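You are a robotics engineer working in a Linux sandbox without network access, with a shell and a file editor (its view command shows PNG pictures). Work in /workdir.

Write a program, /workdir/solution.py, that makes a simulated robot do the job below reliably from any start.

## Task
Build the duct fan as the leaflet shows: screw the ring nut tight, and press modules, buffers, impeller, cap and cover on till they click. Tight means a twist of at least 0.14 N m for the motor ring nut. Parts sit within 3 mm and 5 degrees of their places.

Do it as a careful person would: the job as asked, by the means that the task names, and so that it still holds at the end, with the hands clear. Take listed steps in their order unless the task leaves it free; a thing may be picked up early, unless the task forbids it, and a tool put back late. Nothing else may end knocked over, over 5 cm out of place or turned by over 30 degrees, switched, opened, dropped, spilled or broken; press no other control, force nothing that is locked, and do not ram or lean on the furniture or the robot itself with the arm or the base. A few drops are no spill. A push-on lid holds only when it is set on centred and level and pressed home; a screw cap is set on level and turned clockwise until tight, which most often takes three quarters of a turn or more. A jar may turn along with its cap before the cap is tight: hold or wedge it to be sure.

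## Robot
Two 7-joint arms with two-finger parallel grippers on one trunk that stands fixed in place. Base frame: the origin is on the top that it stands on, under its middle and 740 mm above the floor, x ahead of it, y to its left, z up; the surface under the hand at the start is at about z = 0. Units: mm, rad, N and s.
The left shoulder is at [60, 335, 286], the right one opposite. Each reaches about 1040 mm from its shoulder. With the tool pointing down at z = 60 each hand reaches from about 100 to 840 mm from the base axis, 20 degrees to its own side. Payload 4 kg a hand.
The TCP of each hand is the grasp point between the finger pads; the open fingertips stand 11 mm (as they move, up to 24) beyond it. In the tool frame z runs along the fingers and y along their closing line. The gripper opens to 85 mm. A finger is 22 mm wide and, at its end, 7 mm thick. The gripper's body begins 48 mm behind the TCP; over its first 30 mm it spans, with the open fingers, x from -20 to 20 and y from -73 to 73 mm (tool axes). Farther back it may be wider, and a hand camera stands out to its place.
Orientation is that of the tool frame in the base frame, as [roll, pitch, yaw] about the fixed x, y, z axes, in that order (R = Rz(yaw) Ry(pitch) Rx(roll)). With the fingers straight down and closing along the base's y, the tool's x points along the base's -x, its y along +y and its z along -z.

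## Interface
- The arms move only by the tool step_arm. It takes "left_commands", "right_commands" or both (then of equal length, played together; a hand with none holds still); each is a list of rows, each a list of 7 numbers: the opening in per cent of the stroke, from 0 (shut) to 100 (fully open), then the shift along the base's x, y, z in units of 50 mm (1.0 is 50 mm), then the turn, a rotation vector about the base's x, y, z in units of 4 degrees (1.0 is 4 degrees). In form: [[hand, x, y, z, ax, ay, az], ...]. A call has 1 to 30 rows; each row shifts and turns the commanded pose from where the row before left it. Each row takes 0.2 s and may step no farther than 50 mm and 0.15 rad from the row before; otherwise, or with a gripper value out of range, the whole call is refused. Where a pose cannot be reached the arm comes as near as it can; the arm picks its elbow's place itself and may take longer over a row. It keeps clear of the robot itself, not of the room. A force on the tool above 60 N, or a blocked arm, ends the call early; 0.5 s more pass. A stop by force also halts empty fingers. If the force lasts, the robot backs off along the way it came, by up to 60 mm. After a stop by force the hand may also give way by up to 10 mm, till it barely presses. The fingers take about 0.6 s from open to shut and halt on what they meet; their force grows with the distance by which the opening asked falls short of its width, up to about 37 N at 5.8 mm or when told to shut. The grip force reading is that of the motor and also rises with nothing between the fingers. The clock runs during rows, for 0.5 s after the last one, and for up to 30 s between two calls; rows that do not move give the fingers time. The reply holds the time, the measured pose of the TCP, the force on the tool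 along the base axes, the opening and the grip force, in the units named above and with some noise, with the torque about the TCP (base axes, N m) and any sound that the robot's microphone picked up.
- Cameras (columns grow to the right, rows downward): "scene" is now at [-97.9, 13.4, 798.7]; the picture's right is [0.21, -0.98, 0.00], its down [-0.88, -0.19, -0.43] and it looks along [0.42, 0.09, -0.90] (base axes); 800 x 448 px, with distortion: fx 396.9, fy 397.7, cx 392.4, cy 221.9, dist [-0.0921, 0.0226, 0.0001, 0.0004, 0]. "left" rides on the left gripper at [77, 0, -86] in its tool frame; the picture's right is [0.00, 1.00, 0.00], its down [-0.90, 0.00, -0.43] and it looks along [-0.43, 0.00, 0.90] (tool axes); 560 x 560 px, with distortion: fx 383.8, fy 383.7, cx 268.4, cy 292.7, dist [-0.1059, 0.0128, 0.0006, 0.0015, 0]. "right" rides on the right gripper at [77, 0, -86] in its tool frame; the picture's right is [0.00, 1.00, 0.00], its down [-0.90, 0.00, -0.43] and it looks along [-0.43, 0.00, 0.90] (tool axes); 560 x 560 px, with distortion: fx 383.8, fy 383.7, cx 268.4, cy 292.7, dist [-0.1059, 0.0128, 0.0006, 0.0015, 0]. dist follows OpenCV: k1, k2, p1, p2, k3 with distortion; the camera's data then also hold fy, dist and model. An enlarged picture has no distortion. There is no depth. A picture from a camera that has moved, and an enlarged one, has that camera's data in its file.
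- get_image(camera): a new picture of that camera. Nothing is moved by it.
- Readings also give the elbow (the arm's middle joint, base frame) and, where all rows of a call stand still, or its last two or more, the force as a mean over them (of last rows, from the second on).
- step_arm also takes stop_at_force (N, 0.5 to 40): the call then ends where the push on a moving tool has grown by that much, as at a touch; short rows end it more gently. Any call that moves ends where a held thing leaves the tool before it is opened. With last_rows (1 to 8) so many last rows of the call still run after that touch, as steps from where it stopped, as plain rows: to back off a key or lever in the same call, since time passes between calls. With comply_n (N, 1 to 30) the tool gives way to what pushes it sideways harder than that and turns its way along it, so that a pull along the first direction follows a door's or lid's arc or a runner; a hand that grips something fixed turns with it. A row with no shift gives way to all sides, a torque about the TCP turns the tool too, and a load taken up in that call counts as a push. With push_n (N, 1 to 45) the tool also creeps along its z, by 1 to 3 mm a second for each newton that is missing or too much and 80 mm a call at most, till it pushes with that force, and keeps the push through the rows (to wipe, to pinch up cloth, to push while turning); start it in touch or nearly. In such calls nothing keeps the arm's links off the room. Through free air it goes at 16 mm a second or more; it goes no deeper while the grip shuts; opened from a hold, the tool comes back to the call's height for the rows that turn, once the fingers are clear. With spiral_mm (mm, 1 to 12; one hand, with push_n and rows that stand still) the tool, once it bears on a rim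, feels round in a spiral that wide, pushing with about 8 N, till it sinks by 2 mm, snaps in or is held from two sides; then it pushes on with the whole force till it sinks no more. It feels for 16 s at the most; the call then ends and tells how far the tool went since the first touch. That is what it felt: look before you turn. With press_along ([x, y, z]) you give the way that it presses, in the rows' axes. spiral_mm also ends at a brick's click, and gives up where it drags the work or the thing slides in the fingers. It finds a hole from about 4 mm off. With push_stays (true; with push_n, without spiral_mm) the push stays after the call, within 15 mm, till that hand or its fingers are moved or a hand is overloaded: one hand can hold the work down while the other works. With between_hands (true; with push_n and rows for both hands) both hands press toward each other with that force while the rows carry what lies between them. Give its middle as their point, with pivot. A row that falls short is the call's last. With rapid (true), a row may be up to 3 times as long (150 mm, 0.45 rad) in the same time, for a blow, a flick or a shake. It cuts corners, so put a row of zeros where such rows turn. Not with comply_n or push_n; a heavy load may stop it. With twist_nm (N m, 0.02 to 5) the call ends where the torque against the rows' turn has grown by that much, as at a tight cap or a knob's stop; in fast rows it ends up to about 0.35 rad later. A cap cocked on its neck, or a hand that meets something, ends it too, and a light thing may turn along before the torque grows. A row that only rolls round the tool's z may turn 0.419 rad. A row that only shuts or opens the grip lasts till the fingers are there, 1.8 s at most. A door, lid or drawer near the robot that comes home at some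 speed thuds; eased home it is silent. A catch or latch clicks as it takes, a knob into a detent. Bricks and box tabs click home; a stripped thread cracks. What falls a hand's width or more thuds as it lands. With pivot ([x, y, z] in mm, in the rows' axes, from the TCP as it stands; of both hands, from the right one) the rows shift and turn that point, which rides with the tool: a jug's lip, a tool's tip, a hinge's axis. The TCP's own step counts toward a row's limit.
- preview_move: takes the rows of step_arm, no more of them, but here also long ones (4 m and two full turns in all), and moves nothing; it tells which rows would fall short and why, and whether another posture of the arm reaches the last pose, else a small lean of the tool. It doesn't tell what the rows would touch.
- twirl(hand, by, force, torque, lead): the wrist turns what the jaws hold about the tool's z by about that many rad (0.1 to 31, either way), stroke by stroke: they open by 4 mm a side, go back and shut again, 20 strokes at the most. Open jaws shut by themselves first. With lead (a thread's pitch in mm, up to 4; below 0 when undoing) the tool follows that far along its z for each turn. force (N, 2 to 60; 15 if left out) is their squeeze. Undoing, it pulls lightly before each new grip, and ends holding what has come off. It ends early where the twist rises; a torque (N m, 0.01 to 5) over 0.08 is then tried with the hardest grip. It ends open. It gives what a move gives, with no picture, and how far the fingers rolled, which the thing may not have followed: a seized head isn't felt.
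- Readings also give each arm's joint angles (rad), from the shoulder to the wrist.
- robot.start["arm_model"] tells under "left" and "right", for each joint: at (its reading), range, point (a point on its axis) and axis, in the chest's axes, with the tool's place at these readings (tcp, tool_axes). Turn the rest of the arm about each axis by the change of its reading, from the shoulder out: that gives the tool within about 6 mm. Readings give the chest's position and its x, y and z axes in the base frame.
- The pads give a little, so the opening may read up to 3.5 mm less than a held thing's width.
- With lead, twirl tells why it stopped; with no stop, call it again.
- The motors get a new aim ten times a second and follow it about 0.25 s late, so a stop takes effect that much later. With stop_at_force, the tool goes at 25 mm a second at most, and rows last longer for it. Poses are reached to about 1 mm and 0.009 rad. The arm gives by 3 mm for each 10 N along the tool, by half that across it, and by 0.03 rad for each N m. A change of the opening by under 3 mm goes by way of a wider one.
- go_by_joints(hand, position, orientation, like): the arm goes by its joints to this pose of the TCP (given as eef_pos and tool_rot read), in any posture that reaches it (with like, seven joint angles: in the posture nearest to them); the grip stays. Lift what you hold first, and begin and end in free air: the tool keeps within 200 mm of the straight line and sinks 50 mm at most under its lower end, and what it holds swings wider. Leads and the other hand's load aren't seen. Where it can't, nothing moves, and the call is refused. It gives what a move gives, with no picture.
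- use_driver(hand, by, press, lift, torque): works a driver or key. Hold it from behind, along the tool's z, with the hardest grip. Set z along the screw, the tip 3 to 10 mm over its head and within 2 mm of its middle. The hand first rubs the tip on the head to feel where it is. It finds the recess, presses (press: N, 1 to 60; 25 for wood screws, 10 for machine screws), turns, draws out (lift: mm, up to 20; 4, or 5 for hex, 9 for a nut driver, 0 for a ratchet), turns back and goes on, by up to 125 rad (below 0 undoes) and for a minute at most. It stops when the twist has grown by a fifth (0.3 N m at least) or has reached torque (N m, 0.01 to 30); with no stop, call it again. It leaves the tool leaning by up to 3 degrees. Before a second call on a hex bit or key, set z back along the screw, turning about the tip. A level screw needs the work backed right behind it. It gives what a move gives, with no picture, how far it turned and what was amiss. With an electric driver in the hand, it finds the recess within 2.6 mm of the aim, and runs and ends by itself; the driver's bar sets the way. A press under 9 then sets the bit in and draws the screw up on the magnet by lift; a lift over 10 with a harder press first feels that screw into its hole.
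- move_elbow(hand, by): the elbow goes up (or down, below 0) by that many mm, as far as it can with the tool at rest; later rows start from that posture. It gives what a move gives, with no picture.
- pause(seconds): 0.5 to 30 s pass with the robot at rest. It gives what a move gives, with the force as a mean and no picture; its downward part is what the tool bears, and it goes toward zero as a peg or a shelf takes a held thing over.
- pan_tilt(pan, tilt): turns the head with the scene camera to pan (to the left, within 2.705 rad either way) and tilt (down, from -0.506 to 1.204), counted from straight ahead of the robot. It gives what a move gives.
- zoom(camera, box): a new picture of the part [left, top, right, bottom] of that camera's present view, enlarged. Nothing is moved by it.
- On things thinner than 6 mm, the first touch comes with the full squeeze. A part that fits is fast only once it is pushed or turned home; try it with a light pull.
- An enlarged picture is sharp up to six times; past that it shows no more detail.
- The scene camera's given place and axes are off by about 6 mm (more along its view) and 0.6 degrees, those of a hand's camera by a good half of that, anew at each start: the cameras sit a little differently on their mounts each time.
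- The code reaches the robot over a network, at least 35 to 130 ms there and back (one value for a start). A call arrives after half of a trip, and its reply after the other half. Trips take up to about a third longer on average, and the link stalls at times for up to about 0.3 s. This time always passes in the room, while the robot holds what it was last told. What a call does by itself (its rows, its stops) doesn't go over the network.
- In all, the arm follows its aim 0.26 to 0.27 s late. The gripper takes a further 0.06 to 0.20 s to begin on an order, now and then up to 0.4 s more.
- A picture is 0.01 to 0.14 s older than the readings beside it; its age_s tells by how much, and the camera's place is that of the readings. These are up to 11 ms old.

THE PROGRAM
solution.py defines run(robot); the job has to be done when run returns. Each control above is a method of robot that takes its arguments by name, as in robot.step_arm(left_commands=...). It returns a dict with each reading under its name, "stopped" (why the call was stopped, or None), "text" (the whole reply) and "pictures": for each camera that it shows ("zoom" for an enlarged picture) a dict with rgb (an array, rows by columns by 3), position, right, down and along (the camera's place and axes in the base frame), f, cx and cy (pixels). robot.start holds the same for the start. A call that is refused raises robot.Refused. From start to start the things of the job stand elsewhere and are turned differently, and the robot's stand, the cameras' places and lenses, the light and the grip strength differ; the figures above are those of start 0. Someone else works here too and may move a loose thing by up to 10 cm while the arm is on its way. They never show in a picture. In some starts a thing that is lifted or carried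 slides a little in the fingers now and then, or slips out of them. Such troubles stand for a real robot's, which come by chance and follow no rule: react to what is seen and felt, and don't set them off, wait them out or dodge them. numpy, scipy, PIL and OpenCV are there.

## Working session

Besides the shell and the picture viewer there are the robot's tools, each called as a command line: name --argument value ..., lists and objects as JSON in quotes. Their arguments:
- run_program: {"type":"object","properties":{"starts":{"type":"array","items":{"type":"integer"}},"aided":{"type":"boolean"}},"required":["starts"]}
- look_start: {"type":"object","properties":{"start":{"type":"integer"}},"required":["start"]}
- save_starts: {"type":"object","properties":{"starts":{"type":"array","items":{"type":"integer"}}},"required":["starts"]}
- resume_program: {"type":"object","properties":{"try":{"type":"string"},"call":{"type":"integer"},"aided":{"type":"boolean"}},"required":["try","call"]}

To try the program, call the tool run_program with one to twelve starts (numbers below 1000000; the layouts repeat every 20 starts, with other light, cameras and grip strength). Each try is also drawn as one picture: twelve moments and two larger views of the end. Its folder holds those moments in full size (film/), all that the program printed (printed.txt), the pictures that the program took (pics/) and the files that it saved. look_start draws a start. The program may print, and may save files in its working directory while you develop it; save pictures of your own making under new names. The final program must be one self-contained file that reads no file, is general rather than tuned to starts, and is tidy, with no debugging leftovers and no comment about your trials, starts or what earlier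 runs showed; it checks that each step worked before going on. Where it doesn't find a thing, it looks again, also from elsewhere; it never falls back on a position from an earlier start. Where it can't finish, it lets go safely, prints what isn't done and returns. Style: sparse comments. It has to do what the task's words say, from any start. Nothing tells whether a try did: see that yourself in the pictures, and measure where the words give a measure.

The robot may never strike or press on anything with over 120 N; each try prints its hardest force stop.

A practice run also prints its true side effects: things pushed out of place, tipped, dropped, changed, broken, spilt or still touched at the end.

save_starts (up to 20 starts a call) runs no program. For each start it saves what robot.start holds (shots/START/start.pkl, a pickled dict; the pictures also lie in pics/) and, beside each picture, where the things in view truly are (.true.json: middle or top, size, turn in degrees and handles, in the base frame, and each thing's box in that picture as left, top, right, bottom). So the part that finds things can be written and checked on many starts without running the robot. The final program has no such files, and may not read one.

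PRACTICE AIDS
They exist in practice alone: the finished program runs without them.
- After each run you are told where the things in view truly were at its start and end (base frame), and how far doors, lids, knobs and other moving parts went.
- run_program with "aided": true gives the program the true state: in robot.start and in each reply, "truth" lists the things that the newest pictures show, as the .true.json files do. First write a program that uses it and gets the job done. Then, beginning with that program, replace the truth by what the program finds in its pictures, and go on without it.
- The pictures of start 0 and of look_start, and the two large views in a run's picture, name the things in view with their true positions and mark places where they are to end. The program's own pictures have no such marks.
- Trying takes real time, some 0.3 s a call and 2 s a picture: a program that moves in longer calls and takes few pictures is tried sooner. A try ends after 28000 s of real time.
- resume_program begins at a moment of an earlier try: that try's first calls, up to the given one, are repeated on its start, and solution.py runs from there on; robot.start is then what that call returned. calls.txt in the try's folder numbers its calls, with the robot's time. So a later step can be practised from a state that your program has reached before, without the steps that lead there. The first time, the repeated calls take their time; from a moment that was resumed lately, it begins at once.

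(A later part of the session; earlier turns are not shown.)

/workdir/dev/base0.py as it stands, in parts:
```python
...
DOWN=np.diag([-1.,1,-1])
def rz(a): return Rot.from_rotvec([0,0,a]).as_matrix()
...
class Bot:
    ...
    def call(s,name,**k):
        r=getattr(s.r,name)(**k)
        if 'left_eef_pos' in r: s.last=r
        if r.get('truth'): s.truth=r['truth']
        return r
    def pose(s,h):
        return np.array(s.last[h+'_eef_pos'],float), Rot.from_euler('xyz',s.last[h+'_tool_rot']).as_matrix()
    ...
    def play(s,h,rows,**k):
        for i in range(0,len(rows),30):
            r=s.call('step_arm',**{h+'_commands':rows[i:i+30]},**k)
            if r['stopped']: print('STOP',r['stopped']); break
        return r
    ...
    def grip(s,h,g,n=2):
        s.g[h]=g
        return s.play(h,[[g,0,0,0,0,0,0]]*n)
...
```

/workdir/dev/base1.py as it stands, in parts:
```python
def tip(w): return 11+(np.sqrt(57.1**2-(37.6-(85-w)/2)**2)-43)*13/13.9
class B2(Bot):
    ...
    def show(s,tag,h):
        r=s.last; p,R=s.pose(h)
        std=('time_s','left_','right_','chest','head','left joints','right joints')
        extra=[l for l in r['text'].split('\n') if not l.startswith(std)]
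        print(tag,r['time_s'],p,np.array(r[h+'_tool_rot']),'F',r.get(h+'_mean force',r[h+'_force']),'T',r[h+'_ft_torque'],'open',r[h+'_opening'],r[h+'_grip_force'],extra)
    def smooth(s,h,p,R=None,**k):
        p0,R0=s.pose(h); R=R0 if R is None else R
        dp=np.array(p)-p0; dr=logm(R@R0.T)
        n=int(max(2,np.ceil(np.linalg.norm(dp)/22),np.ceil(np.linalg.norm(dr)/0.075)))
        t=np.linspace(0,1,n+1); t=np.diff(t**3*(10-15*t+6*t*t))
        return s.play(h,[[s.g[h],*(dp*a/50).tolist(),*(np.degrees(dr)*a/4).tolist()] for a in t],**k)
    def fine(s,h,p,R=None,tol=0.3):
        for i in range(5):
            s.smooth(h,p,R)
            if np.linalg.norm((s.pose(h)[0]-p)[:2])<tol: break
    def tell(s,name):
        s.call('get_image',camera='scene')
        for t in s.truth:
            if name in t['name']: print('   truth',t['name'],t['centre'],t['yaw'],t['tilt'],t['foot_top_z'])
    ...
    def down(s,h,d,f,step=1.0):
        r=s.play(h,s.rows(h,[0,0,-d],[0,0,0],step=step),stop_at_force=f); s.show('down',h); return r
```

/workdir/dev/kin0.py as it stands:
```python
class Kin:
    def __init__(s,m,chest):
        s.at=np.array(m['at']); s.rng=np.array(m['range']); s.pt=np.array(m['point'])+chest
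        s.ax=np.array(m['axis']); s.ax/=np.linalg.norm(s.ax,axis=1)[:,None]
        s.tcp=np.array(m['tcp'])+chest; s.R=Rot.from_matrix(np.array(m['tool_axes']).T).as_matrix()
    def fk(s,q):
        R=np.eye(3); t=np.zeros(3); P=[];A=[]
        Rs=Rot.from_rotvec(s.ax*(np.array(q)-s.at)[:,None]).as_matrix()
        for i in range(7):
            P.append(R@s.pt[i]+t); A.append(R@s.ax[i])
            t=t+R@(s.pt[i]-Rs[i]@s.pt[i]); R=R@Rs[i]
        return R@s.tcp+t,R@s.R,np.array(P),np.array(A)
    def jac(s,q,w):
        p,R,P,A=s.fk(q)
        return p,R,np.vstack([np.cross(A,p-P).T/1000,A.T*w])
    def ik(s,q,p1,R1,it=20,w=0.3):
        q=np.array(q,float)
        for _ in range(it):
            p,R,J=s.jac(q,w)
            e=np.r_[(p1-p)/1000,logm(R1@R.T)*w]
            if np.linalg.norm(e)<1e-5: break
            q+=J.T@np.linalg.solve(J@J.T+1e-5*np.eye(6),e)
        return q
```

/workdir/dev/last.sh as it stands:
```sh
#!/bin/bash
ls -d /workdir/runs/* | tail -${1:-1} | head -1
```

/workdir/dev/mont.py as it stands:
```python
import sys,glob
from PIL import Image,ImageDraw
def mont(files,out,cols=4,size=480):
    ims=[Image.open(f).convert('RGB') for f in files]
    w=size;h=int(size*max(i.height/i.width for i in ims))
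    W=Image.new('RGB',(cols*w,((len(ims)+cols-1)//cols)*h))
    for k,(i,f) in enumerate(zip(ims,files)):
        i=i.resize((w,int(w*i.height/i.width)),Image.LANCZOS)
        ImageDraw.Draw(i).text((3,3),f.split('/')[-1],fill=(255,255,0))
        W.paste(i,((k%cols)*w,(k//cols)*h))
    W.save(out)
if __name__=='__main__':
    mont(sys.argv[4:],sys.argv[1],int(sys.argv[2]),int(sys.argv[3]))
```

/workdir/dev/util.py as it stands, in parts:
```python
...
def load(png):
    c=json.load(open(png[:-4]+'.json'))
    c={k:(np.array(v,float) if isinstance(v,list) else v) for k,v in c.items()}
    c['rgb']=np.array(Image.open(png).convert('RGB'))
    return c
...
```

```bash
cd /workdir; cat runs/009_start16/calls.txt | tail -3; cat > dev/e6.py <<'EOF'
def run(robot):
    b=B2(robot); h='right'
    b.show('start',h)
    p=b.pose(h)[0]; p[:2]=[324.2,25.2]; p[2]=87
    b.g[h]=75
    b.fine(h,p,rz(1.5)@DOWN)
    b.play(h,[[b.g[h],0,0,0,0,0,np.degrees(0.1)/4]]*0+[[b.g[h],0,0,0,0,0,0]])
    for k in range(3):
        b.grip(h,0,1); b.show('grip',h)
        n=0
        for i in range(6):
            r=b.play(h,[[0,0,0,-0.1*1.5/6.28/50,0,0,-np.degrees(0.1)/4]]*4+[[0]*7]*3,twist_nm=0.2); b.show('turn',h); print(r['right_joint angles']); n+=4
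            if r['stopped']: break
        b.tell('nut')
        if r['stopped']: break
        b.grip(h,75,1)
        p=b.pose(h)[0]; p[:2]=[324.2,25.2]
        b.fine(h,p,rz(1.5)@DOWN)
    for i in range(6):
        r=b.play(h,[[0,0,0,0,0,0,-np.degrees(0.01)/4]]*1+[[0]*7]*3); b.show('more',h)
        if abs(r['right_ft_torque'][2])>0.3: break
    b.tell('nut')
    b.call('zoom',camera=h,box=[80,160,460,540])
EOF
cat dev/base0.py dev/kin0.py dev/base1.py dev/e6.py > solution.py
```

```text
50 169.1 s twirl
51 169.1 s get_image
52 169.2 s zoom
```

resume_program --try "009_start16" --call 52 --aided true

```text
start 16: the program ran to its end; ended at 203 s after 24 calls; force stops 0; side effects: vent ring is still touched; picture: runs/010_start16/film.png
truly, at the start (base frame, mm): fan motor middle [506.0, -47.0, 49.0], turned -134.0 degrees; air guide ring middle [505.0, 278.0, 28.0], turned -87.0 degrees; motor ring nut middle [490.0, -340.0, 16.0], turned 49.0 degrees; timer module middle [328.0, -169.0, 21.0], turned 125.0 degrees; humidity module middle [566.0, -360.0, 17.0], turned -124.0 degrees; terminal block middle [482.0, -421.0, 21.0], turned 84.0 degrees; rubber buffer middle [241.0, -249.0, 17.0], turned 136.0 degrees; rubber buffer middle [250.0, -411.0, 17.0], turned 17.0 degrees; rubber buffer middle [374.0, -365.0, 17.0], turned 6.0 degrees; rubber buffer middle [427.0, -405.0, 17.0], turned 35.0 degrees; fan impeller middle [465.0, -198.0, 21.0], turned -115.0 degrees; shaft cap middle [303.0, 186.0, 17.0], turned 19.0 degrees; fan grille cover middle [326.0, 434.0, 45.0], turned 165.0 degrees; fan housing middle [325.0, 25.0, 44.0], turned -90.0 degrees; duct fan work board middle [375.0, 25.0, 34.0], turned -90.0 degrees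; duct fan leaflet middle [670.0, 25.0, 133.0], turned -90.0 degrees
truly, at the end (base frame, mm): fan motor middle [325.0, 25.0, 72.0], turned -134.0 degrees; air guide ring middle [505.0, 278.0, 28.0], turned -87.0 degrees; motor ring nut middle [325.0, 25.0, 72.0], turned -45.0 degrees; timer module middle [328.0, -169.0, 21.0], turned 125.0 degrees; humidity module middle [566.0, -360.0, 17.0], turned -124.0 degrees; terminal block middle [482.0, -421.0, 21.0], turned 84.0 degrees; rubber buffer middle [241.0, -249.0, 17.0], turned 136.0 degrees; rubber buffer middle [250.0, -411.0, 17.0], turned 17.0 degrees; rubber buffer middle [374.0, -365.0, 17.0], turned 6.0 degrees; rubber buffer middle [427.0, -405.0, 17.0], turned 35.0 degrees; fan impeller middle [465.0, -198.0, 21.0], turned -115.0 degrees; shaft cap middle [303.0, 186.0, 17.0], turned 19.0 degrees; fan grille cover middle [326.0, 434.0, 45.0], turned 165.0 degrees; fan housing middle [325.0, 25.0, 44.0], turned -90.0 degrees; duct fan work board middle [375.0, 25.0, 34.0], turned -90.0 degrees; duct fan leaflet middle [670.0, 25.0, 133.0], turned -90.0 degrees
58, 0.867, -2.756]
turn 178.4 [324.8  25.8  86.9] [ 3.14  0.   -2.83] F [0.31, -0.86, 0.14] T [-0.01, -0.07, 0.03] open 54.4 19.6 []
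[1.573, 0.81, 1.04, 1.855, -0.845, 0.995, -2.991]
turn 180.6 [324.4  25.3  86.8] [3.14 0.   3.05] F [-0.07, -0.52, 0.37] T [-0.02, -0.07, 0.0] open 54.4 20.3 []
[1.714, 1.328, 1.719, 1.862, -1.299, 1.637, -3.056]
turn 182.0 [324.4  25.6  86.8] [3.14 0.   2.99] F [0.2, 1.2, 0.5] T [-0.05, -0.02, 0.0] open 54.4 20.2 ['right hand out of reach, approached as far as the arm can: row 2 (row 2: joint 6, 7 at its end (1 is at the shoulder); short by 0.0 mm and 0.087 rad)']
[1.632, 1.627, 2.054, 1.861, -1.485, 2.047, -3.061]
turn 182.8 [324.4  25.6  86.8] [3.14 0.   2.99] F [-1.0, 1.4, 0.6] T [-0.01, 0.02, 0.0] open 54.4 19.7 ['right hand out of reach, approached as far as the arm can: row 1 (row 1: joint 6, 7 at its end (1 is at the shoulder); short by 0.0 mm and 0.105 rad)']
[1.634, 1.625, 2.054, 1.861, -1.484, 2.046, -3.061]
   truth motor ring nut [324.0, 26.0, 72.0] -1.0 0 [65.0, 78.0]
grip 190.5 [324.2  25.   86.5] [ 3.14 -0.   -1.64] F [-0.07, 0.0, 0.04] T [-0.05, -0.02, 0.0] open 54.7 19.8 []
turn 192.5 [324.   25.1  86.4] [ 3.14 -0.   -2.04] F [-0.13, 0.06, 0.28] T [-0.04, 0.01, 0.0] open 54.7 20.2 []
[1.71, 1.34, 1.73, 1.855, -1.302, 1.658, -1.866]
STOP stopped in row 5 (right hand): the torque grew by the amount asked; the commanded pose is now the measured one
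turn 194.0 [324.5  24.7  86.3] [ 3.14 -0.   -2.37] F [0.7, -0.7, -0.8] T [0.07, 0.09, -0.19] open 54.7 19.8 ['stopped in row 5 (right hand): the torque grew by the amount asked; the commanded pose is now the measured one']
[1.705, 1.358, 1.751, 1.857, -1.314, 1.682, -2.185]
   truth motor ring nut [325.0, 25.0, 72.0] -43.0 0 [65.0, 78.0]
more 195.4 [324.5  25.5  86.3] [ 3.14 -0.   -2.38] F [0.31, -1.18, 0.37] T [0.03, 0.1, -0.1] open 54.7 19.0 []
more 196.8 [324.5  25.3  86.3] [ 3.14 -0.   -2.38] F [-0.03, -1.09, 0.2] T [0.06, 0.13, 0.04] open 54.7 19.5 []
more 198.2 [324.5  25.1  86.3] [ 3.14 -0.01 -2.39] F [-0.14, -0.93, 0.4] T [-0.09, -0.05, 0.18] open 54.7 19.8 []
more 199.6 [324.2  25.   86.3] [ 3.14 -0.01 -2.4 ] F [0.18, -1.03, 0.49] T [-0.01, 0.01, 0.17] open 54.7 19.6 []
more 201.0 [324.3  25.1  86.3] [ 3.14 -0.01 -2.41] F [-0.11, -2.85, 0.32] T [-0.12, -0.16, 0.19] open 54.7 19.9 []
more 202.3 [324.2  25.1  86.3] [ 3.14 -0.01 -2.42] F [2.32, -0.79, 0.2] T [-0.01, -0.05, 0.17] open 54.7 19.8 []
   truth motor ring nut [325.0, 25.0, 72.0] -45.0 0 [65.0, 78.0]
```

```bash
cd /workdir; tail -1 runs/010_start16/calls.txt; cat > dev/e6.py <<'EOF'
def run(robot):
    b=B2(robot); h='right'
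    p=b.pose(h)[0]
    b.grip(h,78,1); b.smooth(h,p+[0,0,90])
    R=rz(0.9)@DOWN
    r=b.call('go_by_joints',hand=h,position=[324.4,25.2,176],orientation=Rot.from_matrix(R).as_euler('xyz').tolist(),like=[0.93,0.45,0,1.7,0,0.95,3.0]); print(r['right_joint angles'])
    R=rz(0.3)@DOWN
    b.smooth(h,[324.4,25.2,176],R); b.fine(h,np.array([324.4,25.2,86.3]),R)
    b.grip(h,0,1); b.show('grip',h)
    for i in range(30):
        r=b.play(h,[[0,0,0,0,0,0,-np.degrees(0.05)/4]]*1+[[0]*7]*3); b.show('more',h)
        if i%5==4: b.tell('nut')
    print(r['text'])
EOF
cat dev/base0.py dev/kin0.py dev/base1.py dev/e6.py > solution.py
```

```text
76 202.5 s zoom
```

resume_program --try "010_start16" --call 76 --aided true

```text
start 16: the program ran to its end; ended at 273 s after 46 calls; force stops 0; side effects: vent ring is still touched; picture: runs/011_start16/film.png
truly, at the start (base frame, mm): fan motor middle [506.0, -47.0, 49.0], turned -134.0 degrees; air guide ring middle [505.0, 278.0, 28.0], turned -87.0 degrees; motor ring nut middle [490.0, -340.0, 16.0], turned 49.0 degrees; timer module middle [328.0, -169.0, 21.0], turned 125.0 degrees; humidity module middle [566.0, -360.0, 17.0], turned -124.0 degrees; terminal block middle [482.0, -421.0, 21.0], turned 84.0 degrees; rubber buffer middle [241.0, -249.0, 17.0], turned 136.0 degrees; rubber buffer middle [250.0, -411.0, 17.0], turned 17.0 degrees; rubber buffer middle [374.0, -365.0, 17.0], turned 6.0 degrees; rubber buffer middle [427.0, -405.0, 17.0], turned 35.0 degrees; fan impeller middle [465.0, -198.0, 21.0], turned -115.0 degrees; shaft cap middle [303.0, 186.0, 17.0], turned 19.0 degrees; fan grille cover middle [326.0, 434.0, 45.0], turned 165.0 degrees; fan housing middle [325.0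, 25.0, 44.0], turned -90.0 degrees; duct fan work board middle [375.0, 25.0, 34.0], turned -90.0 degrees; duct fan leaflet middle [670.0, 25.0, 133.0], turned -90.0 degrees
truly, at the end (base frame, mm): fan motor middle [325.0, 25.0, 72.0], turned -134.0 degrees; air guide ring middle [505.0, 278.0, 28.0], turned -87.0 degrees; motor ring nut middle [325.0, 25.0, 72.0], turned -59.0 degrees; timer module middle [328.0, -169.0, 21.0], turned 125.0 degrees; humidity module middle [567.0, -360.0, 17.0], turned -124.0 degrees; terminal block middle [482.0, -421.0, 21.0], turned 84.0 degrees; rubber buffer middle [241.0, -249.0, 17.0], turned 136.0 degrees; rubber buffer middle [250.0, -411.0, 17.0], turned 17.0 degrees; rubber buffer middle [374.0, -365.0, 17.0], turned 6.0 degrees; fan impeller middle [465.0, -198.0, 21.0], turned -115.0 degrees; shaft cap middle [303.0, 186.0, 17.0], turned 19.0 degrees; fan grille cover middle [326.0, 434.0, 45.0], turned 165.0 degrees; fan housing middle [325.0, 25.0, 44.0], turned -90.0 degrees; duct fan work board middle [375.0, 25.0, 34.0], turned -90.0 degrees; duct fan leaflet middle [670.0, 25.0, 133.0], turned -90.0 degrees
25.1  25.   86.1] [-3.14  0.    2.55] F [-0.27, -2.5, 0.81] T [0.21, -0.18, 0.38] open 54.7 19.9 []
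more 257.6 [325.8  24.5  86.2] [-3.14 -0.    2.5 ] F [-0.74, -3.17, 0.63] T [0.13, -0.15, 0.3] open 54.7 20.1 []
more 259.0 [325.4  24.8  86.2] [-3.14 -0.    2.45] F [-0.25, -3.19, 0.66] T [0.12, -0.15, 0.31] open 54.7 19.4 []
   truth motor ring nut [325.0, 25.0, 72.0] -58.0 0 [65.0, 78.0]
more 260.4 [324.9  25.2  86.4] [-3.14  0.    2.4 ] F [-1.67, -3.12, 0.59] T [0.08, -0.05, 0.2] open 54.4 19.1 []
more 261.8 [324.7  25.6  86.5] [-3.14 -0.01  2.35] F [-1.24, -2.51, 0.48] T [-0.35, 0.12, 0.16] open 54.1 19.0 []
more 263.2 [325.2  24.8  86.5] [-3.14 -0.    2.31] F [0.2, -3.3, 0.41] T [0.0, 0.03, 0.41] open 54.1 18.9 []
more 264.6 [324.6  25.6  86.4] [-3.14 -0.    2.26] F [-1.34, -2.16, 0.39] T [-0.09, 0.18, 0.6] open 54.6 19.4 []
more 265.9 [324.4  25.7  86.3] [ 3.14 -0.01  2.21] F [-1.06, 0.16, 0.26] T [0.14, -0.2, 0.35] open 54.7 19.3 []
   truth motor ring nut [325.0, 25.0, 72.0] -59.0 0 [65.0, 78.0]
more 267.4 [325.2  24.8  86.2] [ 3.14 -0.01  2.16] F [-1.7, -2.12, 0.79] T [0.05, -0.12, 0.35] open 54.7 20.2 []
more 268.8 [324.7  25.6  86.1] [-3.14 -0.01  2.1 ] F [-1.67, -2.23, 0.71] T [-0.15, 0.22, 0.29] open 54.7 19.9 []
more 270.2 [325.1  24.9  86.2] [-3.14  0.    2.05] F [-1.68, -3.15, 0.46] T [-0.04, 0.1, 0.31] open 54.7 20.2 []
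more 271.6 [324.8  25.5  86.3] [-3.14 -0.    2.  ] F [-1.68, -2.16, 0.68] T [0.09, -0.09, 0.28] open 54.7 19.7 []
more 272.9 [324.7  26.1  86.4] [ 3.14 -0.01  1.95] F [-2.29, -0.21, 0.25] T [0.13, -0.01, 0.14] open 54.8 19.4 []
   truth motor ring nut [325.0, 25.0, 72.0] -59.0 0 [65.0, 78.0]
time_s: 272.9
left_eef_pos: [400.5, 330.1, 329.1]
left_tool_rot: [3.142, 0.0, 3.141]
left_force: [0.0, 0.3, -0.1]
left_mean force: [0.07, 0.19, 0.08]
left_ft_torque: [-0.02, 0.01, 0.0]
left_opening: 85.2
left_grip_force: 0.2
left_joint angles: [-0.611, 0.122, -0.682, 1.688, 0.079, 1.36, 3.056]
left_elbow: [97.9, 364.2, 703.9]
right_eef_pos: [324.7, 26.1, 86.4]
right_tool_rot: [3.14, -0.006, 1.95]
right_force: [-2.5, 0.8, -0.1]
right_mean force: [-2.29, -0.21, 0.25]
right_ft_torque: [0.13, -0.01, 0.14]
right_opening: 54.8
right_grip_force: 19.4
right_joint angles: [1.173, 0.613, 0.361, 1.84, -0.312, 0.74, 1.309]
right_elbow: [159.9, -106.2, 628.3]
right joints allow a turn about the tool's z of: [5.061, -2.967]
chest position: [0.0, 0.2, 285.8]
chest axes: [[1.0, 0.0, 0.0], [0.0, 1.0, 0.0], [0.0, 0.0, 1.0]]
head pan, tilt: [0.028, 1.108]
```

```bash
cd /workdir; R=$(dev/last.sh); cat $R/printed.txt | cut -c1-200 | head -24
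```

```text
[0.834, 0.461, -0.133, 1.716, 0.068, 0.972, 3.051]
grip 230.9 [324.7  25.3  86.8] [ 3.14 -0.01 -2.84] F [0.06, -0.29, 0.2] T [-0.04, 0.03, 0.02] open 54.6 20.6 []
more 232.3 [324.9  25.1  86.8] [ 3.14 -0.01 -2.89] F [0.38, -0.41, 0.46] T [-0.17, -0.08, 0.3] open 54.6 20.3 []
more 233.7 [325.1  25.1  86.7] [ 3.14 -0.01 -2.94] F [0.77, -0.71, 2.38] T [0.06, 0.03, 0.08] open 54.1 19.2 []
more 235.1 [324.5  25.1  86.7] [ 3.14 -0.01 -2.98] F [-0.66, -0.56, 0.86] T [0.1, -0.09, 0.21] open 53.8 18.9 []
more 236.4 [324.5  25.1  86.7] [ 3.14 -0.01 -3.03] F [-1.71, -0.68, 2.93] T [0.24, 0.11, 0.15] open 53.8 18.9 []
more 237.8 [324.6  25.1  86.6] [-3.14 -0.01 -3.08] F [-0.4, -2.45, 3.05] T [-0.4, -0.02, 0.4] open 53.8 18.9 []
   truth motor ring nut [325.0, 25.0, 72.0] -53.0 0 [65.0, 78.0]
more 239.3 [324.6  25.1  86.4] [ 3.14 -0.   -3.12] F [-0.37, -1.37, 3.25] T [0.02, -0.02, 0.52] open 53.8 18.8 []
more 240.7 [324.6  25.1  86.3] [ 3.14 -0.    3.11] F [0.83, -0.94, 0.8] T [-0.39, 0.07, 0.49] open 53.8 18.8 []
more 242.2 [324.1  25.2  86.4] [ 3.14 -0.    3.06] F [-0.7, 0.2, 0.09] T [-0.11, 0.08, 0.37] open 54.6 19.6 []
more 243.6 [325.8  25.   86.4] [ 3.14 -0.    3.  ] F [0.03, -0.91, 0.42] T [-0.13, 0.07, 0.21] open 54.7 19.8 []
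more 244.9 [324.5  25.1  86.3] [ 3.14 -0.    2.95] F [0.83, -0.43, 0.43] T [-0.08, 0.0, 0.45] open 54.7 20.2 []
   truth motor ring nut [325.0, 25.0, 72.0] -57.0 0 [65.0, 78.0]
more 246.4 [325.6  25.   86.3] [ 3.14 -0.    2.9 ] F [-0.7, -0.73, 0.94] T [0.0, 0.12, 0.09] open 54.7 20.1 []
more 247.8 [325.6  24.9  86.4] [ 3.14 -0.    2.85] F [1.43, -0.53, 0.55] T [-0.26, 0.05, 0.1] open 54.7 20.3 []
more 249.2 [324.5  25.3  86.4] [ 3.14 -0.    2.8 ] F [0.87, 0.98, 0.66] T [-0.03, -0.06, 0.22] open 54.7 19.3 []
more 250.6 [325.5  24.8  86.4] [ 3.14 -0.01  2.75] F [0.32, -0.44, 0.59] T [0.13, -0.12, 0.33] open 54.2 19.1 []
more 252.0 [324.9  24.9  86.4] [-3.14 -0.01  2.71] F [-1.64, 0.46, 0.72] T [-0.31, 0.25, 0.45] open 54.2 19.2 []
   truth motor ring nut [325.0, 25.0, 72.0] -58.0 0 [65.0, 78.0]
more 253.4 [325.9  24.6  86.4] [3.14 0.   2.66] F [-0.16, -0.73, 0.55] T [0.24, -0.18, 0.38] open 54.4 18.6 []
more 254.8 [325.8  24.6  86.3] [3.14 0.   2.61] F [0.43, -0.21, 0.45] T [0.17, -0.1, 0.41] open 54.7 20.1 []
more 256.2 [325.1  25.   86.1] [-3.14  0.    2.55] F [-0.27, -2.5, 0.81] T [0.21, -0.18, 0.38] open 54.7 19.9 []
more 257.6 [325.8  24.5  86.2] [-3.14 -0.    2.5 ] F [-0.74, -3.17, 0.63] T [0.13, -0.15, 0.3] open 54.7 20.1 []
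```

```bash
cd /workdir; cat > dev/kin1.py <<'EOF'
def rots(v):
    return Rot.from_rotvec(np.reshape(v,(-1,3))).as_matrix()
def dot(a,b): return np.sum(a*b,-1)
def angle_about(axis,u,v):
    return np.arctan2(dot(axis,np.cross(u,v)),dot(u,v)-dot(u,axis)*dot(v,axis))
def wrap(a): return (a+np.pi)%(2*np.pi)-np.pi
class Chain:
    def __init__(s,m,chest):
        s.at=np.array(m['at']); s.rng=np.array(m['range']); s.pt=np.array(m['point'])+chest
        s.ax=np.array(m['axis']); s.ax/=np.linalg.norm(s.ax,axis=1)[:,None]
        s.tcp=np.array(m['tcp'])+chest; s.R=Rot.from_matrix(np.array(m['tool_axes']).T).as_matrix()
        s.upper,s.fore,s.hand=(np.linalg.norm(a-b) for a,b in((s.pt[1],s.pt[3]),(s.pt[3],s.pt[5]),(s.pt[5],s.tcp)))
    def fk(s,q):
        q=np.atleast_2d(q); R=np.tile(np.eye(3),(len(q),1,1)); t=np.zeros((len(q),3)); P=[];A=[]
        for i in range(7):
            P.append(R@s.pt[i]+t); A.append(R@s.ax[i])
            R=R@rots(np.outer(q[:,i]-s.at[i],s.ax[i])); t=P[-1]-R@s.pt[i]
        return R@s.tcp+t,R@s.R,np.stack(P,1),np.stack(A,1)
    def ik(s,p,R,swing=0.):
        p=np.reshape(p,(-1,3)); R=np.reshape(R,(-1,3,3)); W=p-s.hand*R[:,:,2]
        d=W-s.pt[1]; D=np.linalg.norm(d,axis=1); q=np.zeros((len(p),7)); q[:,2]=swing
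        q[:,3]=np.arccos(np.clip((D*D-s.upper**2-s.fore**2)/(2*s.upper*s.fore),-0.95,0.98))
        q[:,0]=np.arctan2(d[:,1],d[:,0])*s.ax[0,2]
        q[:,1]=np.arccos(d[:,2]/D)-np.arcsin(np.clip(s.fore*np.sin(q[:,3])/D,-1,1))
        for _ in range(6):
            _,_,P,A=s.fk(q); k=[0,1,3]
            J=np.cross(A[:,k],P[:,5:6]-P[:,k])
            q[:,k]+=np.clip(np.linalg.solve(J@J.transpose(0,2,1)+100*np.eye(3),J@(W-P[:,5])[...,None])[...,0],-0.5,0.5)
        q[:,5]=1
        _,Rq,P,A=s.fk(q); q[:,4]=angle_about(A[:,4],np.cross(P[:,5]-P[:,3],Rq[:,:,2]),np.cross(P[:,5]-P[:,3],R[:,:,2]))
        _,Rq,P,A=s.fk(q); q[:,5]+=angle_about(A[:,5],Rq[:,:,2],R[:,:,2])
        _,Rq,P,A=s.fk(q); q[:,6]=angle_about(A[:,6],Rq[:,:,0],R[:,:,0])
        margin=np.minimum(q-s.rng[:,0],s.rng[:,1]-q).min(1)
        return q,np.where(np.linalg.norm(P[:,5]-W,axis=1)<3,margin,-1)
class B3(B2):
    def __init__(s,robot):
        super().__init__(robot)
        am=pickle.load(open('/workdir/shots/16/start.pkl','rb'))['arm_model'] if 'arm_model' not in robot.start else robot.start['arm_model']
        s.K={h:Chain(am[h],np.array(robot.start['chest position'])) for h in s.g}
    def jump(s,h,p,R):
        q,m=s.K[h].ik(p,R); print('  jump',np.array(p),q[0],m)
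        r=s.call('go_by_joints',hand=h,position=list(map(float,p)),orientation=Rot.from_matrix(R).as_euler('xyz').tolist(),like=q[0].tolist())
        if np.abs(np.array(r[h+'_joint angles'])-q[0]).max()>0.05: print('  got',r[h+'_joint angles'])
    def pick(s,h,xy,ztip,w,yaw=0,gap=14,R=None):
        R=rz(yaw)@DOWN if R is None else R; z=ztip+tip(w)
        s.grip(h,min(100,(w+gap)/0.85),1)
        s.jump(h,[*xy,180],R); s.fine(h,np.array([*xy,z+25]),R); s.smooth(h,[*xy,z],R); s.show('at',h)
        s.grip(h,0,1); s.show('gripped',h)
        s.smooth(h,[*xy,180],R)
        s.call('zoom',camera=h,box=[130,230,410,510])
EOF
python3 - <<'EOF'
exec(open('/workdir/dev/base0.py').read()+open('/workdir/dev/base1.py').read()+open('/workdir/dev/kin1.py').read())
st=pickle.load(open('/workdir/shots/16/start.pkl','rb'))
for h in('left','right'):
    K=Chain(st['arm_model'][h],np.array(st['chest position']))
    rng=np.random.default_rng(0); N=1000
    p=np.c_[rng.uniform(100,600,N),rng.uniform(-500,500,N),rng.uniform(20,300,N)]
    R=rots(np.outer(rng.uniform(-3,3,N),[0,0,1]))@rots(rng.normal(0,.3,(N,3)))@DOWN
    for sw in(0,0.5):
        t=time.time(); q,m=K.ik(p,R,sw); pp,RR,_,_=K.fk(q); ok=m>0
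        print(time.time()-t,ok.mean(),np.abs(pp-p)[ok].max(),np.abs(RR-R)[ok].max())
    for yaw in(0,1,2,3,-2,-1): print(h,yaw,K.ik([325,25,100],rz(yaw)@DOWN))
EOF
cat > dev/e7.py <<'EOF'
def press(b,h,name,forces=(8,15,25,35)):
    for f in forces:
        r=b.play(h,[[b.g[h],0,0,0,0,0,0]]*10,push_n=f); b.show('push %d'%f,h); b.tell(name)
        if 'click' in r['text']: break
def put(b,h,name,xy,zfoot,ztip,w,yaw,depth):
    R=rz(yaw)@DOWN; z=zfoot+ztip+tip(w)
    b.jump(h,[*xy,180],R); b.smooth(h,[*xy,z+8],R); b.fine(h,np.array([*xy,z+3]),R); b.show('hover',h)
    b.call('zoom',camera=h,box=[130,200,410,480])
    b.down(h,depth+6,4,1.5); b.tell(name)
    press(b,h,name)
    b.grip(h,min(100,(w+10)/0.85),1); b.show('open',h); b.smooth(h,[*xy,180],R); b.tell(name)
def run(robot):
    b=B3(robot); h='right'
    p=b.pose(h)[0]
    b.grip(h,78,1); b.smooth(h,p+[0,0,90]); b.tell('housing')
    H=np.array([324.8,25.5])
    b.pick(h,[327.9,-168.4],9+10,18,yaw=np.radians(125-90+180))
    put(b,h,'timer',H+[0,67],74.3,10,18,np.pi,6)
    b.pick(h,[481.9,-420.4],9+10,18,yaw=np.radians(84))
    put(b,h,'terminal',H+[67,0],74.3,10,18,-np.pi/2,6)
    b.pick(h,[374.0,-364.44],9+6,18,yaw=np.pi/2)
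    put(b,h,'buffer',H+[-66,-66],79,6,18,-np.pi*3/4,11)
    b.pick(h,[464.8,-197.4],9+15,40,yaw=-np.pi/2)
    put(b,h,'impeller',H,112,15,40,-np.pi/2,33)
EOF
cat dev/base0.py dev/base1.py dev/kin1.py dev/e7.py > solution.py; tail -1 runs/011_start16/calls.txt
```

```text
0.031249046325683594 0.687 7.004482749257335 0.02142106621893136
0.03046274185180664 0.67 6.765164934983773 0.02060368992606572
left 0 (array([[0.85, 0.51, 0.  , 1.95, 0.01, 0.68, 2.28]]), array([0.58]))
left 1 (array([[0.85, 0.51, 0.  , 1.95, 0.01, 0.68, 1.28]]), array([0.58]))
left 2 (array([[0.85, 0.51, 0.  , 1.95, 0.01, 0.68, 0.28]]), array([0.58]))
left 3 (array([[ 0.85,  0.51,  0.  ,  1.95,  0.01,  0.68, -0.72]]), array([0.58]))
left -2 (array([[ 0.85,  0.51,  0.  ,  1.95,  0.01,  0.68, -2.  ]]), array([0.58]))
left -1 (array([[ 0.85,  0.51,  0.  ,  1.95,  0.01,  0.68, -3.  ]]), array([0.05]))
0.029391765594482422 0.724 6.740089874258587 0.020603479085903376
0.030190229415893555 0.712 6.697708175116645 0.020550803024011327
right 0 (array([[0.93, 0.57, 0.  , 1.82, 0.01, 0.75, 2.21]]), array([0.71]))
right 1 (array([[ 0.93,  0.57,  0.  ,  1.82,  0.01,  0.75, -3.07]]), array([-0.02]))
right 2 (array([[ 0.93,  0.57,  0.  ,  1.82,  0.01,  0.75, -2.07]]), array([0.71]))
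right 3 (array([[ 0.93,  0.57,  0.  ,  1.82,  0.01,  0.75, -1.07]]), array([0.71]))
right -2 (array([[0.93, 0.57, 0.  , 1.82, 0.01, 0.75, 0.21]]), array([0.71]))
right -1 (array([[0.93, 0.57, 0.  , 1.82, 0.01, 0.75, 1.21]]), array([0.71]))
122 273.0 s get_image
```

resume_program --try "011_start16" --call 122 --aided true

```text
start 16: the program ran to its end; ended at 448 s after 125 calls; force stops 0; side effects: none; picture: runs/012_start16/film.png
truly, at the start (base frame, mm): fan motor middle [506.0, -47.0, 49.0], turned -134.0 degrees; air guide ring middle [505.0, 278.0, 28.0], turned -87.0 degrees; motor ring nut middle [490.0, -340.0, 16.0], turned 49.0 degrees; timer module middle [328.0, -169.0, 21.0], turned 125.0 degrees; humidity module middle [566.0, -360.0, 17.0], turned -124.0 degrees; terminal block middle [482.0, -421.0, 21.0], turned 84.0 degrees; rubber buffer middle [241.0, -249.0, 17.0], turned 136.0 degrees; rubber buffer middle [250.0, -411.0, 17.0], turned 17.0 degrees; rubber buffer middle [374.0, -365.0, 17.0], turned 6.0 degrees; rubber buffer middle [427.0, -405.0, 17.0], turned 35.0 degrees; fan impeller middle [465.0, -198.0, 21.0], turned -115.0 degrees; shaft cap middle [303.0, 186.0, 17.0], turned 19.0 degrees; fan grille cover middle [326.0, 434.0, 45.0], turned 165.0 degrees; fan housing middle [325.0, 25.0, 44.0], turned -90.0 degrees; duct fan work board middle [375.0, 25.0, 34.0], turned -90.0 degrees; duct fan leaflet middle [670.0, 25.0, 133.0], turned -90.0 degrees
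truly, at the end (base frame, mm): fan motor middle [325.0, 25.0, 72.0], turned -134.0 degrees; air guide ring middle [505.0, 278.0, 28.0], turned -87.0 degrees; motor ring nut middle [325.0, 25.0, 72.0], turned -58.0 degrees; timer module middle [325.0, 92.0, 80.0], turned 90.0 degrees; humidity module middle [567.0, -360.0, 17.0], turned -125.0 degrees; terminal block middle [392.0, 26.0, 80.0], turned -90.0 degrees; rubber buffer middle [241.0, -249.0, 17.0], turned 136.0 degrees; rubber buffer middle [250.0, -411.0, 17.0], turned 17.0 degrees; rubber buffer middle [260.0, -41.0, 76.0], turned 142.0 degrees; rubber buffer middle [427.0, -405.0, 17.0], turned 35.0 degrees; fan impeller middle [325.0, 25.0, 92.0], turned -113.0 degrees; shaft cap middle [303.0, 186.0, 17.0], turned 19.0 degrees; fan grille cover middle [326.0, 434.0, 45.0], turned 165.0 degrees; fan housing middle [325.0, 25.0, 44.0], turned -90.0 degrees; duct fan work board middle [375.0, 25.0, 34.0], turned -90.0 degrees; duct fan leaflet middle [670.0, 25.0, 133.0], turned -90.0 degrees
0] 136.0 0 [9.0, 25.0]
   truth rubber buffer [250.0, -411.0, 17.0] 17.0 0 [9.0, 25.0]
   truth rubber buffer [259.0, -40.0, 76.0] 142.0 0 [68.0, 84.0]
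   truth rubber buffer [427.0, -405.0, 17.0] 35.0 0 [9.0, 25.0]
open 402.1 [259.  -40.   97.3] [-3.14 -0.    0.78] F [-0.06, 0.12, 0.03] T [0.01, 0.01, 0.02] open 28.3 0.1 ['heard: pop']
   truth rubber buffer [241.0, -249.0, 17.0] 136.0 0 [9.0, 25.0]
   truth rubber buffer [250.0, -411.0, 17.0] 17.0 0 [9.0, 25.0]
   truth rubber buffer [259.0, -40.0, 76.0] 142.0 0 [68.0, 84.0]
   truth rubber buffer [427.0, -405.0, 17.0] 35.0 0 [9.0, 25.0]
  jump [ 464.8 -197.4  180. ] [0.31 0.41 0.   1.77 0.   0.96 1.26] [0.76]
at 416.2 [ 465.  -197.2   45.9] [-3.14  0.    1.57] F [0.0, -0.7, -0.4] T [-0.01, -0.01, 0.04] open 54.0 0.0 []
gripped 417.4 [ 465.4 -197.4   46.7] [3.14 0.   1.57] F [-0.21, 0.04, 0.36] T [0.03, 0.01, 0.01] open 37.5 19.7 []
  jump [324.8  25.5 180. ] [0.93 0.45 0.   1.72 0.   0.98 0.64] [0.82]
hover 427.9 [324.3  25.1 152.2] [-3.14 -0.    1.57] F [-0.6, -0.4, -0.6] T [-0.01, -0.02, -0.01] open 37.5 19.3 []
STOP stopped in row 25 (right hand): the force on the tool changed by as much as was asked; the commanded pose now lies on the row's line, as far along as the tool got
down 433.7 [325.5  25.6 118.7] [-3.14  0.    1.57] F [-0.2, 0.7, 0.9] T [-0.03, 0.01, 0.0] open 37.5 19.0 ["stopped in row 25 (right hand): the force on the tool changed by as much as was asked; the commanded pose now lies on the row's line, as far along as the tool got"]
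   truth fan impeller [325.0, 25.0, 93.0] -114.0 0 [81.0, 105.0]
push 8 436.3 [325.1  25.8 117.5] [ 3.14 -0.    1.57] F [-1.22, -1.71, 6.95] T [-0.05, 0.05, -0.05] open 37.5 19.8 ['heard: snap']
   truth fan impeller [325.0, 25.0, 92.0] -114.0 0 [80.0, 104.0]
push 15 439.0 [325.2  26.  117.4] [3.14 0.   1.57] F [-2.81, -3.24, 14.14] T [-0.06, 0.06, -0.12] open 37.5 19.7 []
   truth fan impeller [325.0, 25.0, 92.0] -114.0 0 [80.0, 104.0]
push 25 441.7 [325.5  26.6 114.7] [3.14 0.   1.57] F [-3.93, -4.19, 23.01] T [-0.08, 0.2, -0.11] open 37.5 19.8 []
   truth fan impeller [326.0, 25.0, 92.0] -113.0 0 [80.0, 104.0]
push 35 444.3 [325.6  26.7 114.7] [3.14 0.   1.57] F [-6.03, -6.86, 33.92] T [-0.18, 0.31, -0.2] open 37.5 19.4 []
   truth fan impeller [326.0, 25.0, 92.0] -113.0 0 [80.0, 104.0]
open 446.2 [325.4  25.8 114.7] [3.14 0.   1.57] F [-0.07, 0.24, 0.12] T [0.03, -0.03, 0.02] open 50.6 0.1 []
   truth fan impeller [325.0, 25.0, 92.0] -113.0 0 [80.0, 104.0]
```

```bash
cd /workdir; R=$(dev/last.sh); cat $R/printed.txt | grep -v STOP | sed 's/the commanded pose.*//' | cut -c1-230; tail -1 $R/calls.txt; python3 dev/mont.py pics/m1.png 4 440 $R/pics/*zoom.png
```

```text
   truth fan housing [325.0, 25.0, 44.0] -90.0 0 [9.0, 79.0]
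  jump [ 327.9 -168.4  180. ] [0.54 0.19 0.   2.11 0.01 0.84 0.07] [0.42]
at 288.8 [ 327.7 -168.9   43. ] [-3.14  0.    0.61] F [0.8, -0.3, -0.4] T [0.02, 0.03, -0.02] open 31.3 0.1 []
gripped 289.8 [ 327.8 -168.9   43.3] [3.14 0.   0.6 ] F [-0.24, 0.06, -0.06] T [0.02, 0.0, 0.03] open 17.9 20.0 []
  jump [324.8  92.5 180. ] [ 1.01  0.56  0.    1.52 -0.    1.06 -1.01] [0.98]
hover 301.8 [324.9  92.  112.2] [-3.14  0.   -0.  ] F [-0.4, -0.2, -0.6] T [0.0, 0.0, 0.0] open 17.9 19.8 []
down 303.8 [325.2  91.7 106.6] [-3.14  0.   -0.  ] F [-0.8, 0.5, 0.1] T [0.01, -0.01, 0.01] open 17.9 19.8 ["stopped in row 6 (right hand): the force on the tool changed by as much as was asked; 
   truth timer module [325.0, 92.0, 84.0] 90.0 0 [72.0, 95.0]
push 8 306.4 [325.3  91.8 102.4] [-3.14  0.   -0.  ] F [-1.01, -0.68, 6.63] T [-0.12, 0.01, 0.01] open 17.9 19.9 ['heard: snap']
   truth timer module [325.0, 92.0, 80.0] 90.0 0 [68.0, 91.0]
push 15 309.1 [325.4  91.8 102.4] [-3.14  0.   -0.  ] F [-2.16, -1.96, 14.1] T [-0.13, 0.06, 0.0] open 17.9 19.9 []
   truth timer module [325.0, 92.0, 80.0] 90.0 0 [68.0, 91.0]
push 25 311.7 [325.5  92.  102. ] [-3.14  0.   -0.  ] F [-3.83, -5.17, 24.12] T [-0.13, 0.07, 0.02] open 17.9 20.1 []
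   truth timer module [325.0, 92.0, 80.0] 90.0 0 [68.0, 91.0]
push 35 314.4 [326.1  92.3  97.7] [-3.14 -0.01 -0.  ] F [-4.34, -7.61, 32.5] T [-0.28, 0.17, 0.05] open 17.9 19.4 []
   truth timer module [326.0, 92.0, 80.0] 90.0 0 [68.0, 91.0]
open 316.5 [326.   92.   97.9] [-3.14 -0.   -0.  ] F [-0.34, 0.0, 0.5] T [0.0, 0.04, -0.02] open 28.1 0.1 ['heard: pop']
   truth timer module [326.0, 92.0, 80.0] 90.0 0 [68.0, 91.0]
  jump [ 481.9 -420.4  180. ] [-0.21  0.43  0.    1.75  0.    0.96 -1.46] [0.78]
at 329.9 [ 481.9 -420.7   41.9] [ 3.14 -0.01 -1.67] F [0.2, -0.1, 0.3] T [0.03, 0.01, 0.03] open 32.0 0.0 []
gripped 331.0 [ 482.4 -420.5   41.6] [-3.14 -0.   -1.67] F [0.1, -0.01, -0.16] T [0.0, -0.01, -0.01] open 17.7 20.1 []
  jump [391.8  25.5 180. ] [ 0.82  0.53  0.    1.56 -0.    1.04  0.75] [0.97]
hover 346.3 [391.9  26.1 111.4] [ 3.14 -0.01  1.58] F [0.3, 0.2, -0.4] T [0.03, -0.01, 0.02] open 17.7 19.7 []
down 348.3 [391.4  26.2 106.1] [ 3.14 -0.01  1.58] F [-0.9, 0.1, 0.2] T [0.0, 0.02, 0.01] open 17.7 20.2 ["stopped in row 7 (right hand): the force on the tool changed by as much as was asked; 
   truth terminal block [392.0, 27.0, 85.0] -90.0 0 [74.0, 97.0]
push 8 350.9 [392.3  25.5 105.1] [-3.14 -0.01  1.58] F [-1.41, -2.68, 6.99] T [0.04, 0.04, 0.05] open 17.7 20.2 []
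   truth terminal block [392.0, 26.0, 84.0] -90.0 0 [73.0, 96.0]
push 15 353.6 [392.9  25.5 100. ] [ 3.14 -0.    1.57] F [-1.04, -4.35, 12.72] T [-0.17, 0.14, -0.03] open 17.7 19.9 ['heard: snap']
   truth terminal block [393.0, 26.0, 80.0] -90.0 0 [68.0, 91.0]
push 25 356.2 [392.9  25.6  99.5] [ 3.14 -0.01  1.57] F [-3.87, -7.57, 24.07] T [-0.14, 0.13, -0.02] open 17.7 19.7 []
   truth terminal block [393.0, 26.0, 80.0] -90.0 0 [68.0, 91.0]
push 35 358.9 [393.   26.4  97.9] [-3.14 -0.    1.57] F [-5.92, -8.5, 33.66] T [-0.25, 0.19, 0.07] open 17.7 20.2 []
   truth terminal block [393.0, 26.0, 80.0] -90.0 0 [68.0, 91.0]
open 360.9 [392.7  26.3  98.1] [-3.14 -0.    1.57] F [0.18, 0.15, -0.03] T [-0.01, 0.0, 0.0] open 27.9 0.1 ['heard: pop']
   truth terminal block [393.0, 26.0, 80.0] -90.0 0 [68.0, 91.0]
  jump [ 374.   -364.44  180.  ] [-0.11  0.19  0.    2.1   0.01  0.84 -1.46] [0.43]
at 377.6 [ 373.7 -364.7   38.9] [ 3.14  0.   -1.57] F [0.7, -0.3, -0.5] T [-0.03, -0.01, -0.03] open 32.0 0.0 []
gripped 378.6 [ 373.7 -364.7   38.9] [ 3.14  0.   -1.57] F [-0.01, -0.02, 0.1] T [-0.01, -0.01, 0.02] open 18.1 19.6 []
  jump [258.8 -40.5 180. ] [ 0.97  0.27  0.    2.    0.    0.87 -0.18] [0.53]
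  got [0.925, 0.269, -0.051, 2.0, 0.019, 0.874, -0.202]
hover 387.3 [258.9 -40.4 113.6] [-3.14 -0.    0.78] F [-0.4, -0.9, 0.4] T [0.01, 0.01, 0.0] open 18.1 20.1 []
down 389.4 [259.5 -39.8 107.5] [-3.14 -0.    0.78] F [0.0, 0.1, 0.5] T [-0.02, -0.03, -0.04] open 18.1 19.7 ["stopped in row 7 (right hand): the force on the tool changed by as much as was asked; 
   truth rubber buffer [241.0, -249.0, 17.0] 136.0 0 [9.0, 25.0]
   truth rubber buffer [250.0, -411.0, 17.0] 17.0 0 [9.0, 25.0]
   truth rubber buffer [259.0, -40.0, 86.0] 141.0 1 [78.0, 94.0]
   truth rubber buffer [427.0, -405.0, 17.0] 35.0 0 [9.0, 25.0]
push 8 392.1 [259.  -40.1  97.3] [ 3.14 -0.    0.78] F [0.33, -2.88, 3.95] T [-0.15, -0.05, -0.03] open 18.1 19.4 ['heard: snap']
   truth rubber buffer [241.0, -249.0, 17.0] 136.0 0 [9.0, 25.0]
   truth rubber buffer [250.0, -411.0, 17.0] 17.0 0 [9.0, 25.0]
   truth rubber buffer [259.0, -40.0, 76.0] 141.0 0 [68.0, 84.0]
   truth rubber buffer [427.0, -405.0, 17.0] 35.0 0 [9.0, 25.0]
push 15 394.7 [259.1 -40.   97.2] [-3.14 -0.    0.78] F [-0.85, -5.0, 14.4] T [-0.13, -0.02, -0.02] open 18.1 19.8 []
   truth rubber buffer [241.0, -249.0, 17.0] 136.0 0 [9.0, 25.0]
   truth rubber buffer [250.0, -411.0, 17.0] 17.0 0 [9.0, 25.0]
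   truth rubber buffer [259.0, -40.0, 76.0] 141.0 0 [68.0, 84.0]
   truth rubber buffer [427.0, -405.0, 17.0] 35.0 0 [9.0, 25.0]
push 25 397.4 [259.1 -40.   97.2] [-3.14 -0.    0.78] F [-2.26, -7.07, 24.39] T [-0.17, 0.04, -0.03] open 18.1 20.1 []
   truth rubber buffer [241.0, -249.0, 17.0] 136.0 0 [9.0, 25.0]
   truth rubber buffer [250.0, -411.0, 17.0] 17.0 0 [9.0, 25.0]
   truth rubber buffer [259.0, -40.0, 76.0] 142.0 0 [68.0, 84.0]
   truth rubber buffer [427.0, -405.0, 17.0] 35.0 0 [9.0, 25.0]
push 35 400.0 [259.2 -39.9  97.1] [-3.14 -0.    0.78] F [-3.3, -8.97, 34.12] T [-0.23, 0.12, 0.01] open 18.1 20.0 []
   truth rubber buffer [241.0, -249.0, 17.0] 136.0 0 [9.0, 25.0]
   truth rubber buffer [250.0, -411.0, 17.0] 17.0 0 [9.0, 25.0]
   truth rubber buffer [259.0, -40.0, 76.0] 142.0 0 [68.0, 84.0]
   truth rubber buffer [427.0, -405.0, 17.0] 35.0 0 [9.0, 25.0]
open 402.1 [259.  -40.   97.3] [-3.14 -0.    0.78] F [-0.06, 0.12, 0.03] T [0.01, 0.01, 0.02] open 28.3 0.1 ['heard: pop']
   truth rubber buffer [241.0, -249.0, 17.0] 136.0 0 [9.0, 25.0]
   truth rubber buffer [250.0, -411.0, 17.0] 17.0 0 [9.0, 25.0]
   truth rubber buffer [259.0, -40.0, 76.0] 142.0 0 [68.0, 84.0]
   truth rubber buffer [427.0, -405.0, 17.0] 35.0 0 [9.0, 25.0]
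  jump [ 464.8 -197.4  180. ] [0.31 0.41 0.   1.77 0.   0.96 1.26] [0.76]
at 416.2 [ 465.  -197.2   45.9] [-3.14  0.    1.57] F [0.0, -0.7, -0.4] T [-0.01, -0.01, 0.04] open 54.0 0.0 []
gripped 417.4 [ 465.4 -197.4   46.7] [3.14 0.   1.57] F [-0.21, 0.04, 0.36] T [0.03, 0.01, 0.01] open 37.5 19.7 []
  jump [324.8  25.5 180. ] [0.93 0.45 0.   1.72 0.   0.98 0.64] [0.82]
hover 427.9 [324.3  25.1 152.2] [-3.14 -0.    1.57] F [-0.6, -0.4, -0.6] T [-0.01, -0.02, -0.01] open 37.5 19.3 []
down 433.7 [325.5  25.6 118.7] [-3.14  0.    1.57] F [-0.2, 0.7, 0.9] T [-0.03, 0.01, 0.0] open 37.5 19.0 ["stopped in row 25 (right hand): the force on the tool changed by as much as was asked; 
   truth fan impeller [325.0, 25.0, 93.0] -114.0 0 [81.0, 105.0]
push 8 436.3 [325.1  25.8 117.5] [ 3.14 -0.    1.57] F [-1.22, -1.71, 6.95] T [-0.05, 0.05, -0.05] open 37.5 19.8 ['heard: snap']
   truth fan impeller [325.0, 25.0, 92.0] -114.0 0 [80.0, 104.0]
push 15 439.0 [325.2  26.  117.4] [3.14 0.   1.57] F [-2.81, -3.24, 14.14] T [-0.06, 0.06, -0.12] open 37.5 19.7 []
   truth fan impeller [325.0, 25.0, 92.0] -114.0 0 [80.0, 104.0]
push 25 441.7 [325.5  26.6 114.7] [3.14 0.   1.57] F [-3.93, -4.19, 23.01] T [-0.08, 0.2, -0.11] open 37.5 19.8 []
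   truth fan impeller [326.0, 25.0, 92.0] -113.0 0 [80.0, 104.0]
push 35 444.3 [325.6  26.7 114.7] [3.14 0.   1.57] F [-6.03, -6.86, 33.92] T [-0.18, 0.31, -0.2] open 37.5 19.4 []
   truth fan impeller [326.0, 25.0, 92.0] -113.0 0 [80.0, 104.0]
open 446.2 [325.4  25.8 114.7] [3.14 0.   1.57] F [-0.07, 0.24, 0.12] T [0.03, -0.03, 0.02] open 50.6 0.1 []
   truth fan impeller [325.0, 25.0, 92.0] -113.0 0 [80.0, 104.0]
247 447.5 s get_image
```

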